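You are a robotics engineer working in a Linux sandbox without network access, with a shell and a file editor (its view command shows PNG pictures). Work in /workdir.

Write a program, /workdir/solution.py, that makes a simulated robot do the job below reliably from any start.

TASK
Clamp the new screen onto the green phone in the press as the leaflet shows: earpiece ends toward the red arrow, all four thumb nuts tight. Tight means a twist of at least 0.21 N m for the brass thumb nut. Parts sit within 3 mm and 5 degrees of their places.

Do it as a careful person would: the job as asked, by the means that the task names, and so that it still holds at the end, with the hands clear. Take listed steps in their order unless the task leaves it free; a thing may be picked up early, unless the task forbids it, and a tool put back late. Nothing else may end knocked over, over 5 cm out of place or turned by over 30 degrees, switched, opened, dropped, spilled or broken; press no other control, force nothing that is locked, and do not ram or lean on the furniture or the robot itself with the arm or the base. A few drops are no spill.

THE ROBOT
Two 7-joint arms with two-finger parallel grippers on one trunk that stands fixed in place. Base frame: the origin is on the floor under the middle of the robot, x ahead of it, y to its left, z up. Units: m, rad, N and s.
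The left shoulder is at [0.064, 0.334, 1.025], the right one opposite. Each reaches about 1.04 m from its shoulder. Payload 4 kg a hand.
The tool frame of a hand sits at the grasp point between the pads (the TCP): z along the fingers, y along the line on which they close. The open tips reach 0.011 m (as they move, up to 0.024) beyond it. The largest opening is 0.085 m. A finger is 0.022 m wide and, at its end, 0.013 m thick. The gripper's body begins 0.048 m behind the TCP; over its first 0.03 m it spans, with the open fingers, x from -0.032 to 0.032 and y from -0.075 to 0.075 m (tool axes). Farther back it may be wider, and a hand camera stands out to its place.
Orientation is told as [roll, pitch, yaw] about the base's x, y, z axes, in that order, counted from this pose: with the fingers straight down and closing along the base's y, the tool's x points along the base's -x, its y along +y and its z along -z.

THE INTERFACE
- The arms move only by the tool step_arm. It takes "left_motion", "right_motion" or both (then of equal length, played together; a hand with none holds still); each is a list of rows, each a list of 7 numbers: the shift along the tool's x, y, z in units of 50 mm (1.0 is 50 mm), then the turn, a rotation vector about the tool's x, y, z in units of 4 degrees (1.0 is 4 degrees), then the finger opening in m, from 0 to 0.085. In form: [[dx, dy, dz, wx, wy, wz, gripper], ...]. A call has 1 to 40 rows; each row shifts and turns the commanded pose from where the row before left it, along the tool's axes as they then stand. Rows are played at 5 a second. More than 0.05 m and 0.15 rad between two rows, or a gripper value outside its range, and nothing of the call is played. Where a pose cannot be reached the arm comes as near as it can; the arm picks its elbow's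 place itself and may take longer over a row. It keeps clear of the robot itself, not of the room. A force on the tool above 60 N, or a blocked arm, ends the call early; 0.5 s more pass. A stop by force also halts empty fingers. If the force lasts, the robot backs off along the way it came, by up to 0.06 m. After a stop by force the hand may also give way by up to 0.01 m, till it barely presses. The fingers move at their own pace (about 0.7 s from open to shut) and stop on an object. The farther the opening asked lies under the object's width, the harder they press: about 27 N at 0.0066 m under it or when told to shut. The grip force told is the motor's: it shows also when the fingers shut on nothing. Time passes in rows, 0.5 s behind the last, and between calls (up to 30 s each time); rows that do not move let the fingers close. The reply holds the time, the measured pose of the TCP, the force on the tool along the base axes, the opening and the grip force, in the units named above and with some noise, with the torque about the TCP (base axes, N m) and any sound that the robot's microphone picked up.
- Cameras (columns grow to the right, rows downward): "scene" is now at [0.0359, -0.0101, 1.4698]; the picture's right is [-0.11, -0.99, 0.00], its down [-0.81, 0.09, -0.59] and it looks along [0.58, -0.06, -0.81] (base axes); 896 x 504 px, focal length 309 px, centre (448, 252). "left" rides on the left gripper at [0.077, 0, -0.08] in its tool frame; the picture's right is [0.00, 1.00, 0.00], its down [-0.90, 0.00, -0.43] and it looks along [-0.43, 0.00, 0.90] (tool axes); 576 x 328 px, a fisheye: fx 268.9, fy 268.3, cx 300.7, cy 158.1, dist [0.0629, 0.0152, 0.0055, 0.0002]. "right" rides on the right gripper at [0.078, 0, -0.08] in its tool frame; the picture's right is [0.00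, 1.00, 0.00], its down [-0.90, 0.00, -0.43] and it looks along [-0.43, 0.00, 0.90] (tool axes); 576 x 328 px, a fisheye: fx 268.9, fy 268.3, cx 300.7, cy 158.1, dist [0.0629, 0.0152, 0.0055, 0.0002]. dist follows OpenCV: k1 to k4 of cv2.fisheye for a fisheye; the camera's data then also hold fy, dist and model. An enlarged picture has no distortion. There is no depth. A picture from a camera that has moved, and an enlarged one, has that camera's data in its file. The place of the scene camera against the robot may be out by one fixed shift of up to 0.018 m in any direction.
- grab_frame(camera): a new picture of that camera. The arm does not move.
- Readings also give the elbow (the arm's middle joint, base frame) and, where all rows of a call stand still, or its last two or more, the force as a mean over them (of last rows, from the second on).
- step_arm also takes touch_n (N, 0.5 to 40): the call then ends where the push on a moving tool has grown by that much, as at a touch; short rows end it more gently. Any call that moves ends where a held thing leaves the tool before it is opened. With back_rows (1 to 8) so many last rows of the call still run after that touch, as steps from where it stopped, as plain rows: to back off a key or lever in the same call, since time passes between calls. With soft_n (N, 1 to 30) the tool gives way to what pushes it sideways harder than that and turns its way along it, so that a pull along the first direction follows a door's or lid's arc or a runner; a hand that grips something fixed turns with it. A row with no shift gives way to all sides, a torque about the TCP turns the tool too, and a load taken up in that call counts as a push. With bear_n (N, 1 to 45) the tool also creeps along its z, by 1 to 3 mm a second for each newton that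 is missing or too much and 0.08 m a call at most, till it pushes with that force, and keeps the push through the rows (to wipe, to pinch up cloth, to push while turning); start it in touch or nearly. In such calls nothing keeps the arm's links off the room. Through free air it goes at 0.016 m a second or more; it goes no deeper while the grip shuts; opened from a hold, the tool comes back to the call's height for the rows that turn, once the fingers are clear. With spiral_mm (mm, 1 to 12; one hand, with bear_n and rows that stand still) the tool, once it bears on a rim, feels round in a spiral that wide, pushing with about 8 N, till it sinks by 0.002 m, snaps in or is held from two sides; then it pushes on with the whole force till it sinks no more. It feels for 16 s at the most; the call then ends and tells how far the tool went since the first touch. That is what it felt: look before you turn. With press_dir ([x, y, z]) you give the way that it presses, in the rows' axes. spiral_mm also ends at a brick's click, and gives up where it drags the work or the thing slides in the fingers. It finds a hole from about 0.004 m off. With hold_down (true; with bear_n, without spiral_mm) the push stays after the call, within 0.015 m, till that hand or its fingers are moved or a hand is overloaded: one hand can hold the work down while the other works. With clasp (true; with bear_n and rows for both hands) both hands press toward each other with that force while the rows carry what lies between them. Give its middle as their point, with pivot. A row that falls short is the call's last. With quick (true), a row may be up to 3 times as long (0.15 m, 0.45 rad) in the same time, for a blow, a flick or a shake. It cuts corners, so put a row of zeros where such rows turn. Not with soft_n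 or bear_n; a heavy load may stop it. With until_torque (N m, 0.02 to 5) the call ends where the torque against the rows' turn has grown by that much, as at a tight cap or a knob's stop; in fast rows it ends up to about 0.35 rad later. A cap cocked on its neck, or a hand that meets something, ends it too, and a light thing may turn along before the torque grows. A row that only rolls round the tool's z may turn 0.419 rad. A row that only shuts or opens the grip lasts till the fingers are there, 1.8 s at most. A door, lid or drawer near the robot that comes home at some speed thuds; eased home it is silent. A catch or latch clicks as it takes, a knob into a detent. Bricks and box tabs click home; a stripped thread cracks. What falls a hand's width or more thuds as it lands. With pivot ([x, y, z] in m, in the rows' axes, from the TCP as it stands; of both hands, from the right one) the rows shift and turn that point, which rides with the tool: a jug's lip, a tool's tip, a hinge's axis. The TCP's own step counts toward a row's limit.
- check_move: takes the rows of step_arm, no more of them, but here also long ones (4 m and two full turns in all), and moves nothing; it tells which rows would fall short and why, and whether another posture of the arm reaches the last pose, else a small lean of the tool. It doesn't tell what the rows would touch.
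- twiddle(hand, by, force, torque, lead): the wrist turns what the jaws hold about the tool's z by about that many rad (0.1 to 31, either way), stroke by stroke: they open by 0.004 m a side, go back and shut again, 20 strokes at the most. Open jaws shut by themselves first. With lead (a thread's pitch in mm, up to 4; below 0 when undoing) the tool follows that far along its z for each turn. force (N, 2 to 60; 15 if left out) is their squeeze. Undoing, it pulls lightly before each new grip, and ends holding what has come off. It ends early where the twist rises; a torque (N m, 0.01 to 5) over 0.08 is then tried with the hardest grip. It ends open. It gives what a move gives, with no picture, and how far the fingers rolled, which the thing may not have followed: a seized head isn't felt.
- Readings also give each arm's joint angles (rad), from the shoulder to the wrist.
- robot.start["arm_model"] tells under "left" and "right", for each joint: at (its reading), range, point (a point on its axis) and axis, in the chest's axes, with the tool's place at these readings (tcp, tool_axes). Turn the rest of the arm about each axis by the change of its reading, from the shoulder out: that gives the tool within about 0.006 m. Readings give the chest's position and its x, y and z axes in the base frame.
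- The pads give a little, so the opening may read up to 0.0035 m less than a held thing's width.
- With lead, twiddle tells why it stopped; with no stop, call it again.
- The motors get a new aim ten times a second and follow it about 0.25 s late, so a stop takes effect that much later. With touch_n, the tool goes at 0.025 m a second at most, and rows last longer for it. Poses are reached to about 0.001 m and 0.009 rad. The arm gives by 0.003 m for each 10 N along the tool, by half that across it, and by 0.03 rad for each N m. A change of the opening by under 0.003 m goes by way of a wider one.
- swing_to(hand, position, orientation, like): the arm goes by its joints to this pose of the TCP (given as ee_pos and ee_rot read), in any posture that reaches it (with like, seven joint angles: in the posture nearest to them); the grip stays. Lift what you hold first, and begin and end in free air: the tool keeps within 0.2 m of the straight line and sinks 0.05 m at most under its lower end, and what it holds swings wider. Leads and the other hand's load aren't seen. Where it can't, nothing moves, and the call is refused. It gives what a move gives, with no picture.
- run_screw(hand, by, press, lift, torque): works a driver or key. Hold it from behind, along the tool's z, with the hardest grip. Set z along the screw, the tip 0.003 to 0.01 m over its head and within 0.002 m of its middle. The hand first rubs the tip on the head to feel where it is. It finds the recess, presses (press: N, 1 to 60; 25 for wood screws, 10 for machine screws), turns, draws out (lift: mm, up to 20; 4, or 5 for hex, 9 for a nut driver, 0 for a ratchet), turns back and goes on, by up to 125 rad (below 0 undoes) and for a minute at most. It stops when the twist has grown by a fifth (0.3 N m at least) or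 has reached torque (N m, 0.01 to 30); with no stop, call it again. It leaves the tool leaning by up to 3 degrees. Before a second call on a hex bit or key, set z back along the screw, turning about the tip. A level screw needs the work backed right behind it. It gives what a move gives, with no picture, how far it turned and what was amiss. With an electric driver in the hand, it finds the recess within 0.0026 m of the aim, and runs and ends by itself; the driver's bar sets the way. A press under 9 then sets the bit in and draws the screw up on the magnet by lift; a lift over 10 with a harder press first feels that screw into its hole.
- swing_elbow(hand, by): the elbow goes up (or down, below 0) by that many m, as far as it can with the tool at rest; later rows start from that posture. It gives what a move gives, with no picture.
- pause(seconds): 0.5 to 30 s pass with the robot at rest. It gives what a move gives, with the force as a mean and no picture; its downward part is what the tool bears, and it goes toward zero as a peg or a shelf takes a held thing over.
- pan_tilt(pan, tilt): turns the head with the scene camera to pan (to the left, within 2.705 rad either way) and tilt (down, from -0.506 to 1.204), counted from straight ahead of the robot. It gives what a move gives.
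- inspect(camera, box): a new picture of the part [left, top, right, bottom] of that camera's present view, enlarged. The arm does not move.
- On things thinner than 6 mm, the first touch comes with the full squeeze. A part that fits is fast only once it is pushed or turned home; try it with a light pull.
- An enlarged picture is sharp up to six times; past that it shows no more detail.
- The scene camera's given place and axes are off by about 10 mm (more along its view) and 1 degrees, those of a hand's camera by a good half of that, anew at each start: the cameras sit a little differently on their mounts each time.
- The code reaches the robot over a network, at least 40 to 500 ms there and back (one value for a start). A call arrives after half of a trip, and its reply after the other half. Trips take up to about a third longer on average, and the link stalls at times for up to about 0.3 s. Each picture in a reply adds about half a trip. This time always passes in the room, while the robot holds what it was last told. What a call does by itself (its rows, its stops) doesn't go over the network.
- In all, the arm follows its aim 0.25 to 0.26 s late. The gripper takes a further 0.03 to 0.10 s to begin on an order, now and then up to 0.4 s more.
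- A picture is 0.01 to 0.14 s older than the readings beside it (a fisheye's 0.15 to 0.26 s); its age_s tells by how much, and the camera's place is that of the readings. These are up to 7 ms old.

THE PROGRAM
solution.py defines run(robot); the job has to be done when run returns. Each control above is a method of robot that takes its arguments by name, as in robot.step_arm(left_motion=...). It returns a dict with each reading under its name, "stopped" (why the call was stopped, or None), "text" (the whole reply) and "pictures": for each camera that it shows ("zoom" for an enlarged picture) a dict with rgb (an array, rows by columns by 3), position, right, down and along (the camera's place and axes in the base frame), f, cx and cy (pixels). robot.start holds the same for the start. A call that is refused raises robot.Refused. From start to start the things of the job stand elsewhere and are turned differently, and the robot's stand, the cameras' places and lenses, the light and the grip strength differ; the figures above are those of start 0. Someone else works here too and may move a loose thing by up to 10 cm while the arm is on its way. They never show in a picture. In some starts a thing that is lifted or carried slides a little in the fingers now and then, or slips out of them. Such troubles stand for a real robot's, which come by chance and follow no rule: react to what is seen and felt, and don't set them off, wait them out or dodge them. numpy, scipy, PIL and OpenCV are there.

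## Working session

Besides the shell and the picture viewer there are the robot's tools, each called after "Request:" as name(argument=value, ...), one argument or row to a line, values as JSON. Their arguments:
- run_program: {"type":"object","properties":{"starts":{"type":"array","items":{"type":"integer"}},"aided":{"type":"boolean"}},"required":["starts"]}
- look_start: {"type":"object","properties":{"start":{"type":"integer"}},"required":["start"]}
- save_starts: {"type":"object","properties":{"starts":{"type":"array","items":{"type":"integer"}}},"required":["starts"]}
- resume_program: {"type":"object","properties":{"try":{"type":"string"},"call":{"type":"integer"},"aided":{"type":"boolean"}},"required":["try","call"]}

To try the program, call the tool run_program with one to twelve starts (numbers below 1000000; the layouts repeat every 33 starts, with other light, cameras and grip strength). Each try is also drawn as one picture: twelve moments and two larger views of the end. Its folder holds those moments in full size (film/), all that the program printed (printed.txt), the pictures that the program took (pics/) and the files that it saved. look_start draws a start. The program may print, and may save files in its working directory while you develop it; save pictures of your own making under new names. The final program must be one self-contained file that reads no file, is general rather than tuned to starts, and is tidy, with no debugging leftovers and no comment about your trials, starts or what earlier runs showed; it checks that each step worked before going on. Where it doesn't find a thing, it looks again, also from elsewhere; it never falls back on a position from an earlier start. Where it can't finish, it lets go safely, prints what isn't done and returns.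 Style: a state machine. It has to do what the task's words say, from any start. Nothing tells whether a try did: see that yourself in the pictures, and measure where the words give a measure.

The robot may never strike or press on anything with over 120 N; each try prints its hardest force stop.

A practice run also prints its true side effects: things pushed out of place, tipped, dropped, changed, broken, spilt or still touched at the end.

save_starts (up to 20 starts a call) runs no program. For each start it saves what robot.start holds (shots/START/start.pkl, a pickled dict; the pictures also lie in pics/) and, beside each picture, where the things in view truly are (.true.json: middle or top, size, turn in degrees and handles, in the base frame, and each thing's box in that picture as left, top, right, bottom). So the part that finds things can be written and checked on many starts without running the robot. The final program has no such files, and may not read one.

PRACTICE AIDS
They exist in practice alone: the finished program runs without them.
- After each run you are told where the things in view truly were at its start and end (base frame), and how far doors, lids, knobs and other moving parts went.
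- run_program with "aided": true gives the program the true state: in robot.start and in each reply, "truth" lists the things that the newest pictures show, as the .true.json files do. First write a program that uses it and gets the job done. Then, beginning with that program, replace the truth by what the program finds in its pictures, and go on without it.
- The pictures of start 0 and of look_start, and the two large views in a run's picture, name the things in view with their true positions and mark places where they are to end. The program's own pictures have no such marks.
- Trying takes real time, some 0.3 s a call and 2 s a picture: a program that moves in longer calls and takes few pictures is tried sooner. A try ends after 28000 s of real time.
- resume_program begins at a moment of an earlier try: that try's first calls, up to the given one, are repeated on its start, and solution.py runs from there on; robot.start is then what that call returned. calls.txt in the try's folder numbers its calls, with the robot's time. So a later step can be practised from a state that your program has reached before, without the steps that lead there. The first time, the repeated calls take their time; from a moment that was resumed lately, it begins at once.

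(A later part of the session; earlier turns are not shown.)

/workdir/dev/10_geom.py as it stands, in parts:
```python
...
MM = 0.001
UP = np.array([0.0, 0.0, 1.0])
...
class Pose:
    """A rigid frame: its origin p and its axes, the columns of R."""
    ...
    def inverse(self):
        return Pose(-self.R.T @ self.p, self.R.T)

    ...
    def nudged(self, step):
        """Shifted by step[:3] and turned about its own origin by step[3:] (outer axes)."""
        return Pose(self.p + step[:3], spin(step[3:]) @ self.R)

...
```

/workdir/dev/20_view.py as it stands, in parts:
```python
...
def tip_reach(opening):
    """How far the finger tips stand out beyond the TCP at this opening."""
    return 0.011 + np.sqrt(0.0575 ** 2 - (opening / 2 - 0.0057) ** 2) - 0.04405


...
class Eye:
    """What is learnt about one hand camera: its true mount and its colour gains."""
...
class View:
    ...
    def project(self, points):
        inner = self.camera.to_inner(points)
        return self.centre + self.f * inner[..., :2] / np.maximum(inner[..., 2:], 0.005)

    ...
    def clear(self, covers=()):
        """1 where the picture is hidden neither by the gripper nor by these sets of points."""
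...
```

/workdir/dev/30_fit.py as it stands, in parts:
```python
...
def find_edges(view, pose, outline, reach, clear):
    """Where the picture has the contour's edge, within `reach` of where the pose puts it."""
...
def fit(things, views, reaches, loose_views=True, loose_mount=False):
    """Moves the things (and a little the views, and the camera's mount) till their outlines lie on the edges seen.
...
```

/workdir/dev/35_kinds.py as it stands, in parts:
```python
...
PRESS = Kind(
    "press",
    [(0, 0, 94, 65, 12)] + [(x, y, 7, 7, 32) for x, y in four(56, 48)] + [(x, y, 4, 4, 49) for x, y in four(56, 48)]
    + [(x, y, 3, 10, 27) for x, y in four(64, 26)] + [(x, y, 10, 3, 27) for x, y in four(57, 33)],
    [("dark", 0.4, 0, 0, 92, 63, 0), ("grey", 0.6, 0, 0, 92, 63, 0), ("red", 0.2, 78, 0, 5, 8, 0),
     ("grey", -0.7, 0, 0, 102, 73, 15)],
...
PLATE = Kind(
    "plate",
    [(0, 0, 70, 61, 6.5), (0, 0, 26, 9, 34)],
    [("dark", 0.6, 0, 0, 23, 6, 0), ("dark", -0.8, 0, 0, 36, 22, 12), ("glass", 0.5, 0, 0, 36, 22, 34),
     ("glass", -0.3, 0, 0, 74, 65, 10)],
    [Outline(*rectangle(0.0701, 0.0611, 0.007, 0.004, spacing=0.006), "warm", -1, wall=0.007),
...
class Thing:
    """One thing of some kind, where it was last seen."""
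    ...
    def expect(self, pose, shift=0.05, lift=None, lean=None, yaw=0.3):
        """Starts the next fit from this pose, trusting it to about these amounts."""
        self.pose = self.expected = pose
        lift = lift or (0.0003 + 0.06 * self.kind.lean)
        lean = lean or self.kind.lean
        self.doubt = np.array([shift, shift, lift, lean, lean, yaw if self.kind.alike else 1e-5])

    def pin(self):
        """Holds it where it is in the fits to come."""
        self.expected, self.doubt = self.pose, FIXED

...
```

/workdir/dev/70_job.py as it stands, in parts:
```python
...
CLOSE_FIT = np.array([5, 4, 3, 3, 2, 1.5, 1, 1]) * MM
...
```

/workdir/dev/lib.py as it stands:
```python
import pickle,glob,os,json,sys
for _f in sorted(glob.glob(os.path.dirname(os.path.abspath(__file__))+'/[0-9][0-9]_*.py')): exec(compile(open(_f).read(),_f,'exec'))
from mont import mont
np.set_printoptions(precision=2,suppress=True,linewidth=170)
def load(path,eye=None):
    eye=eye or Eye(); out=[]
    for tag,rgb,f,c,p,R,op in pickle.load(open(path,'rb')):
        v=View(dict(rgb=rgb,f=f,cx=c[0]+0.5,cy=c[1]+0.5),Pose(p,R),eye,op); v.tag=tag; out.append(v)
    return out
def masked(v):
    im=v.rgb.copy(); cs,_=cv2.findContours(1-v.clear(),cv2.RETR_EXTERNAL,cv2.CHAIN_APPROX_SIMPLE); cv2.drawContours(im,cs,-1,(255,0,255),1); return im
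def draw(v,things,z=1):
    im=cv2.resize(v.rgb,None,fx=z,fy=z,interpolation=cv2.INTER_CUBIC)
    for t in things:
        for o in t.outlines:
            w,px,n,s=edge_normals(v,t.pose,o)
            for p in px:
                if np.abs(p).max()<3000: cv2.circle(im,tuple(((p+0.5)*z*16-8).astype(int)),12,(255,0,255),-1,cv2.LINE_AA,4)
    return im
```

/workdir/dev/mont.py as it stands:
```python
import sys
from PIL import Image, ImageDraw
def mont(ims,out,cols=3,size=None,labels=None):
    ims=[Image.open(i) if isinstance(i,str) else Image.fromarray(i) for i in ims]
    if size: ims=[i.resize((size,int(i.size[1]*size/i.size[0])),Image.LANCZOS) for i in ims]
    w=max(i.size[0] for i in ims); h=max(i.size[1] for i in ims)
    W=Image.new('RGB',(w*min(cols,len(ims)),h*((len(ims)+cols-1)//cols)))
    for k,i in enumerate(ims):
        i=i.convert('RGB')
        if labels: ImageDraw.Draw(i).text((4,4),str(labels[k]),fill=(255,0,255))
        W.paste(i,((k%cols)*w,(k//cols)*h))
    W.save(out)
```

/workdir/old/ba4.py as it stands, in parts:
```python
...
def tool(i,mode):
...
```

Request:
resume_program(
  try="009_start14",
  call=82,
  aided=true,
)

```text
start 14: the program ran to its end; ended at 239 s after 30 calls; force stops 0; side effects: pr pad is still touched; picture: runs/019_start14/film.png
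truly, at the start (base frame, m): orange rubber pad middle [0.445, 0.04, 0.753], turned -82.0 degrees; screenless green phone middle [0.361, -0.099, 0.752], turned -62.0 degrees; white-edged new screen middle [0.596, -0.051, 0.753], turned 178.0 degrees; orange rubber pad middle [0.604, 0.086, 0.753], turned 117.0 degrees; clear press plate middle [0.506, -0.336, 0.757], turned 0.0 degrees; brass thumb nut middle [0.624, -0.213, 0.747], turned 136.0 degrees; brass thumb nut middle [0.349, -0.449, 0.747], turned -141.0 degrees; brass thumb nut middle [0.65, -0.154, 0.747], turned -12.0 degrees; brass thumb nut middle [0.385, -0.362, 0.747], turned 135.0 degrees; leaflet middle [0.814, -0.256, 0.873], turned -91.0 degrees; travel charger middle [0.519, 0.244, 0.748], turned -96.0 degrees; earphones middle [0.615, 0.245, 0.748], turned -87.0 degrees
truly, at the end (base frame, m): orange rubber pad middle [0.48, -0.165, 0.754], turned -90.0 degrees; screenless green phone middle [0.48, -0.166, 0.761], turned -90.0 degrees; white-edged new screen middle [0.48, -0.165, 0.765], turned -90.0 degrees; orange rubber pad middle [0.482, -0.165, 0.78], turned 90.0 degrees; clear press plate middle [0.506, -0.336, 0.757], turned 0.0 degrees; brass thumb nut middle [0.624, -0.213, 0.747], turned 136.0 degrees; brass thumb nut middle [0.349, -0.449, 0.747], turned -141.0 degrees; brass thumb nut middle [0.65, -0.154, 0.747], turned -12.0 degrees; brass thumb nut middle [0.385, -0.362, 0.747], turned 135.0 degrees; leaflet middle [0.814, -0.256, 0.873], turned -91.0 degrees; mailer right front ear middle [0.361, 0.43, 0.741], turned to -0.0 degrees (shut 90.0, open 0.0); mailer right inner wall middle [0.445, 0.358, 0.741], turned to 0.0 degrees (shut 90.0, open 0.0); mailer right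 wall top middle [0.445, 0.39, 0.741], turned to 0.0 degrees (shut 90.0, open 0.0); flip phone middle [0.4, 0.245, 0.748], turned -86.0 degrees; mailer right outer wall middle [0.445, 0.422, 0.741], turned to -0.0 degrees (shut 90.0, open 0.0); mailer front wall middle [0.36, 0.545, 0.741], turned to 0.0 degrees (shut 90.0, open 0.0)
truly, parts that move: mailer right front ear turns from 90 (shut) to 0 (open) degrees: -0 at the start, -0 to -0 on the way, -0 at the end; mailer right inner wall turns from 90 (shut) to 0 (open) degrees: 0 at the start, 0 to 0 on the way, 0 at the end; mailer right wall top turns from 90 (shut) to 0 (open) degrees: 0 at the start, 0 to 0 on the way, 0 at the end; mailer right outer wall turns from 90 (shut) to 0 (open) degrees: -0 at the start, -0 to -0 on the way, -0 at the end; mailer front wall turns from 90 (shut) to 0 (open) degrees: 0 at the start, 0 to 0 on the way, 0 at the end; mailer right back ear turns from 90 (shut) to 0 (open) degrees: 0 at the start, 0 to 0 on the way, 0 at the end
[82 0s] choose pad r c0.1 y180 p6 r0.0 x0 z1.3 o66 goal [ 480.29 -165.22  767.72]
[85 189s] approach m1.00 [604.26  86.18 753.23] tilt 11.6 | true [604.  86. 753.] tilt 12 yaw 117.0 r c0.1 y180 p6 r0.0 x0 z1.3 o66 goal [ 480.29 -165.22  767.72]
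[89 198s] take width 58.8 force 31
[91 203s] look_at_load m0.97/0.96 off [ 0.14 -0.55 39.07  0.02  0.24 -0.37] slip [-0.04 -0.17  1.21 -0.03 -0.1   0.23]
pause
[93 210s] look_at_load m0.97/0.97 off [ 0.24 -0.5  38.87  0.16  0.1  -0.34] slip [ 0.07 -0.09  1.32 -0.17  0.04  0.22]
[95 217s] look_at_load m0.97/0.97 off [ 0.23 -0.5  38.92  0.2   0.17 -0.34] slip [ 0.04 -0.07  1.27 -0.2  -0.02  0.21]
[97 224s] look_at_load m0.97/0.97 off [ 0.24 -0.51 38.94  0.2   0.18 -0.34] slip [ 0.04 -0.06  1.26 -0.21 -0.04  0.21]
moves
[99 226s] look_at_load m0.97/0.95 off [ 0.23 -0.92 25.09  0.28 -0.04 -0.01] slip [ 0.15 -0.05  1.3  -0.24  0.07  0.23]
[101 228s] look_at_load m1.00/0.95 off [-0.64 -0.42 24.9   0.28 -0.17 -0.04] slip [ 0.06 -0.04  1.36 -0.29  0.15  0.25]
[103 230s] look_at_load m1.00/0.95 off [ 0.41  0.43 25.35  0.38 -0.21 -0.06] slip [ 0.24 -0.06  1.41 -0.31  0.23  0.28]
bear
[106 233s] look_at_load m0.97/0.94 off [ 0.89  0.64 20.26  0.27 -0.15 -0.04] slip [ 0.17 -0.09  1.39 -0.18  0.16  0.26]
31.7 0.0588
[109 236s] look_at_load m0.97/0.92 off [ 1.09  0.03 15.33  0.09  0.02 -0.1 ] slip [ 0.14 -0.19  1.28 -0.03  0.02  0.29]
31.6 0.0588
[112 239s] look_at_load m0.97/0.92 off [ 1.7   0.31 10.33  0.08  0.11 -0.01] slip [ 0.11 -0.14  1.18 -0.04 -0.11  0.25]
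31.2 0.0588
```

```bash
cd /workdir/dev; cat > t_plate.py <<'E'
from lib import *
run='../runs/017_start14'
snaps=pickle.load(open('../runs/009_start14/snaps.pkl','rb')); s=snaps[119]
eye=Eye(); e=s['eyes']['right']; eye.mount,eye.gain=Pose(e[0],e[1]),e[2]
vs=load(run+'/views.pkl',eye); print([v.tag for v in vs])
press=Thing(PRESS,Pose(s['press'][1],s['press'][2])); press.pin()
def show(v,things):
    im=cv2.resize(v.rgb,None,fx=1.3,fy=1.3); z=1.3
    for t in things:
        for o in t.outlines:
            w,n,off,span,blur,found,vis=find_edges(v,t.pose,o,1*MM,v.clear())
            for p,f,s_,o_ in zip(v.project(w),found,vis,off):
                if s_: cv2.circle(im,tuple(((p+0.5)*z*16-8).astype(int)),24,(0,255,0) if f and abs(o_)<blur else (255,0,255),-1,cv2.LINE_AA,4)
    return im
ims=[]
for i in (1,2,5):
    v=vs[i]
    t=Thing(PLATE,Pose(v.tool.p-(tip_reach(0.018)+0.0115)*UP)); t.expect(t.pose,shift=0.005,lift=0.003,lean=0.05)
    fit([t],[v],CLOSE_FIT,loose_views=False); fit([press],[v],CLOSE_FIT[1:]); print(v.tag,t.match,press.match,v.slack*1e3)
    t.pose=v.tool.nudged(v.slack)@v.tool.inverse()@t.pose
    ims.append(show(v,[t]))
for i in (9,10,14):
    v=vs[i]; fit([press],[v],CLOSE_FIT[1:]); print(v.tag,press.match,v.slack*1e3); ims.append(show(v,[press]))
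mont(ims,'/tmp/a.png',cols=3,size=640)
E
python3 t_plate.py
```

```text
['105 plate', '111 plate', '113 plate', '116 plate', '119 plate', '122 plate', '125 plate', '129 plate', '134 nut', '140 nut', '142 nut', '144 nut', '147 nut', '149 nut', '152 nut', '154 nut', '156 nut', '158 nut']
111 plate 0.6219512195121951 0.8164556962025317 [ 0.13 -0.13  0.02 -0.04 -0.09 -0.39]
113 plate 0.5853658536585366 0.8493150684931506 [ 0.5  -0.04 -0.09  0.11  0.02 -0.2 ]
122 plate 0.7777777777777778 0.8561151079136691 [ 1.38 -0.38 -0.65  0.09  0.05  0.17]
140 nut 0.5959595959595959 [ 0.8  -0.15 -0.18  0.01 -0.35 -0.11]
142 nut 0.5591397849462365 [ 0.41  0.01 -0.41  0.29 -0.1   0.03]
152 nut 0.5806451612903226 [ 0.84  0.23 -0.8   0.49 -0.21  0.17]
```

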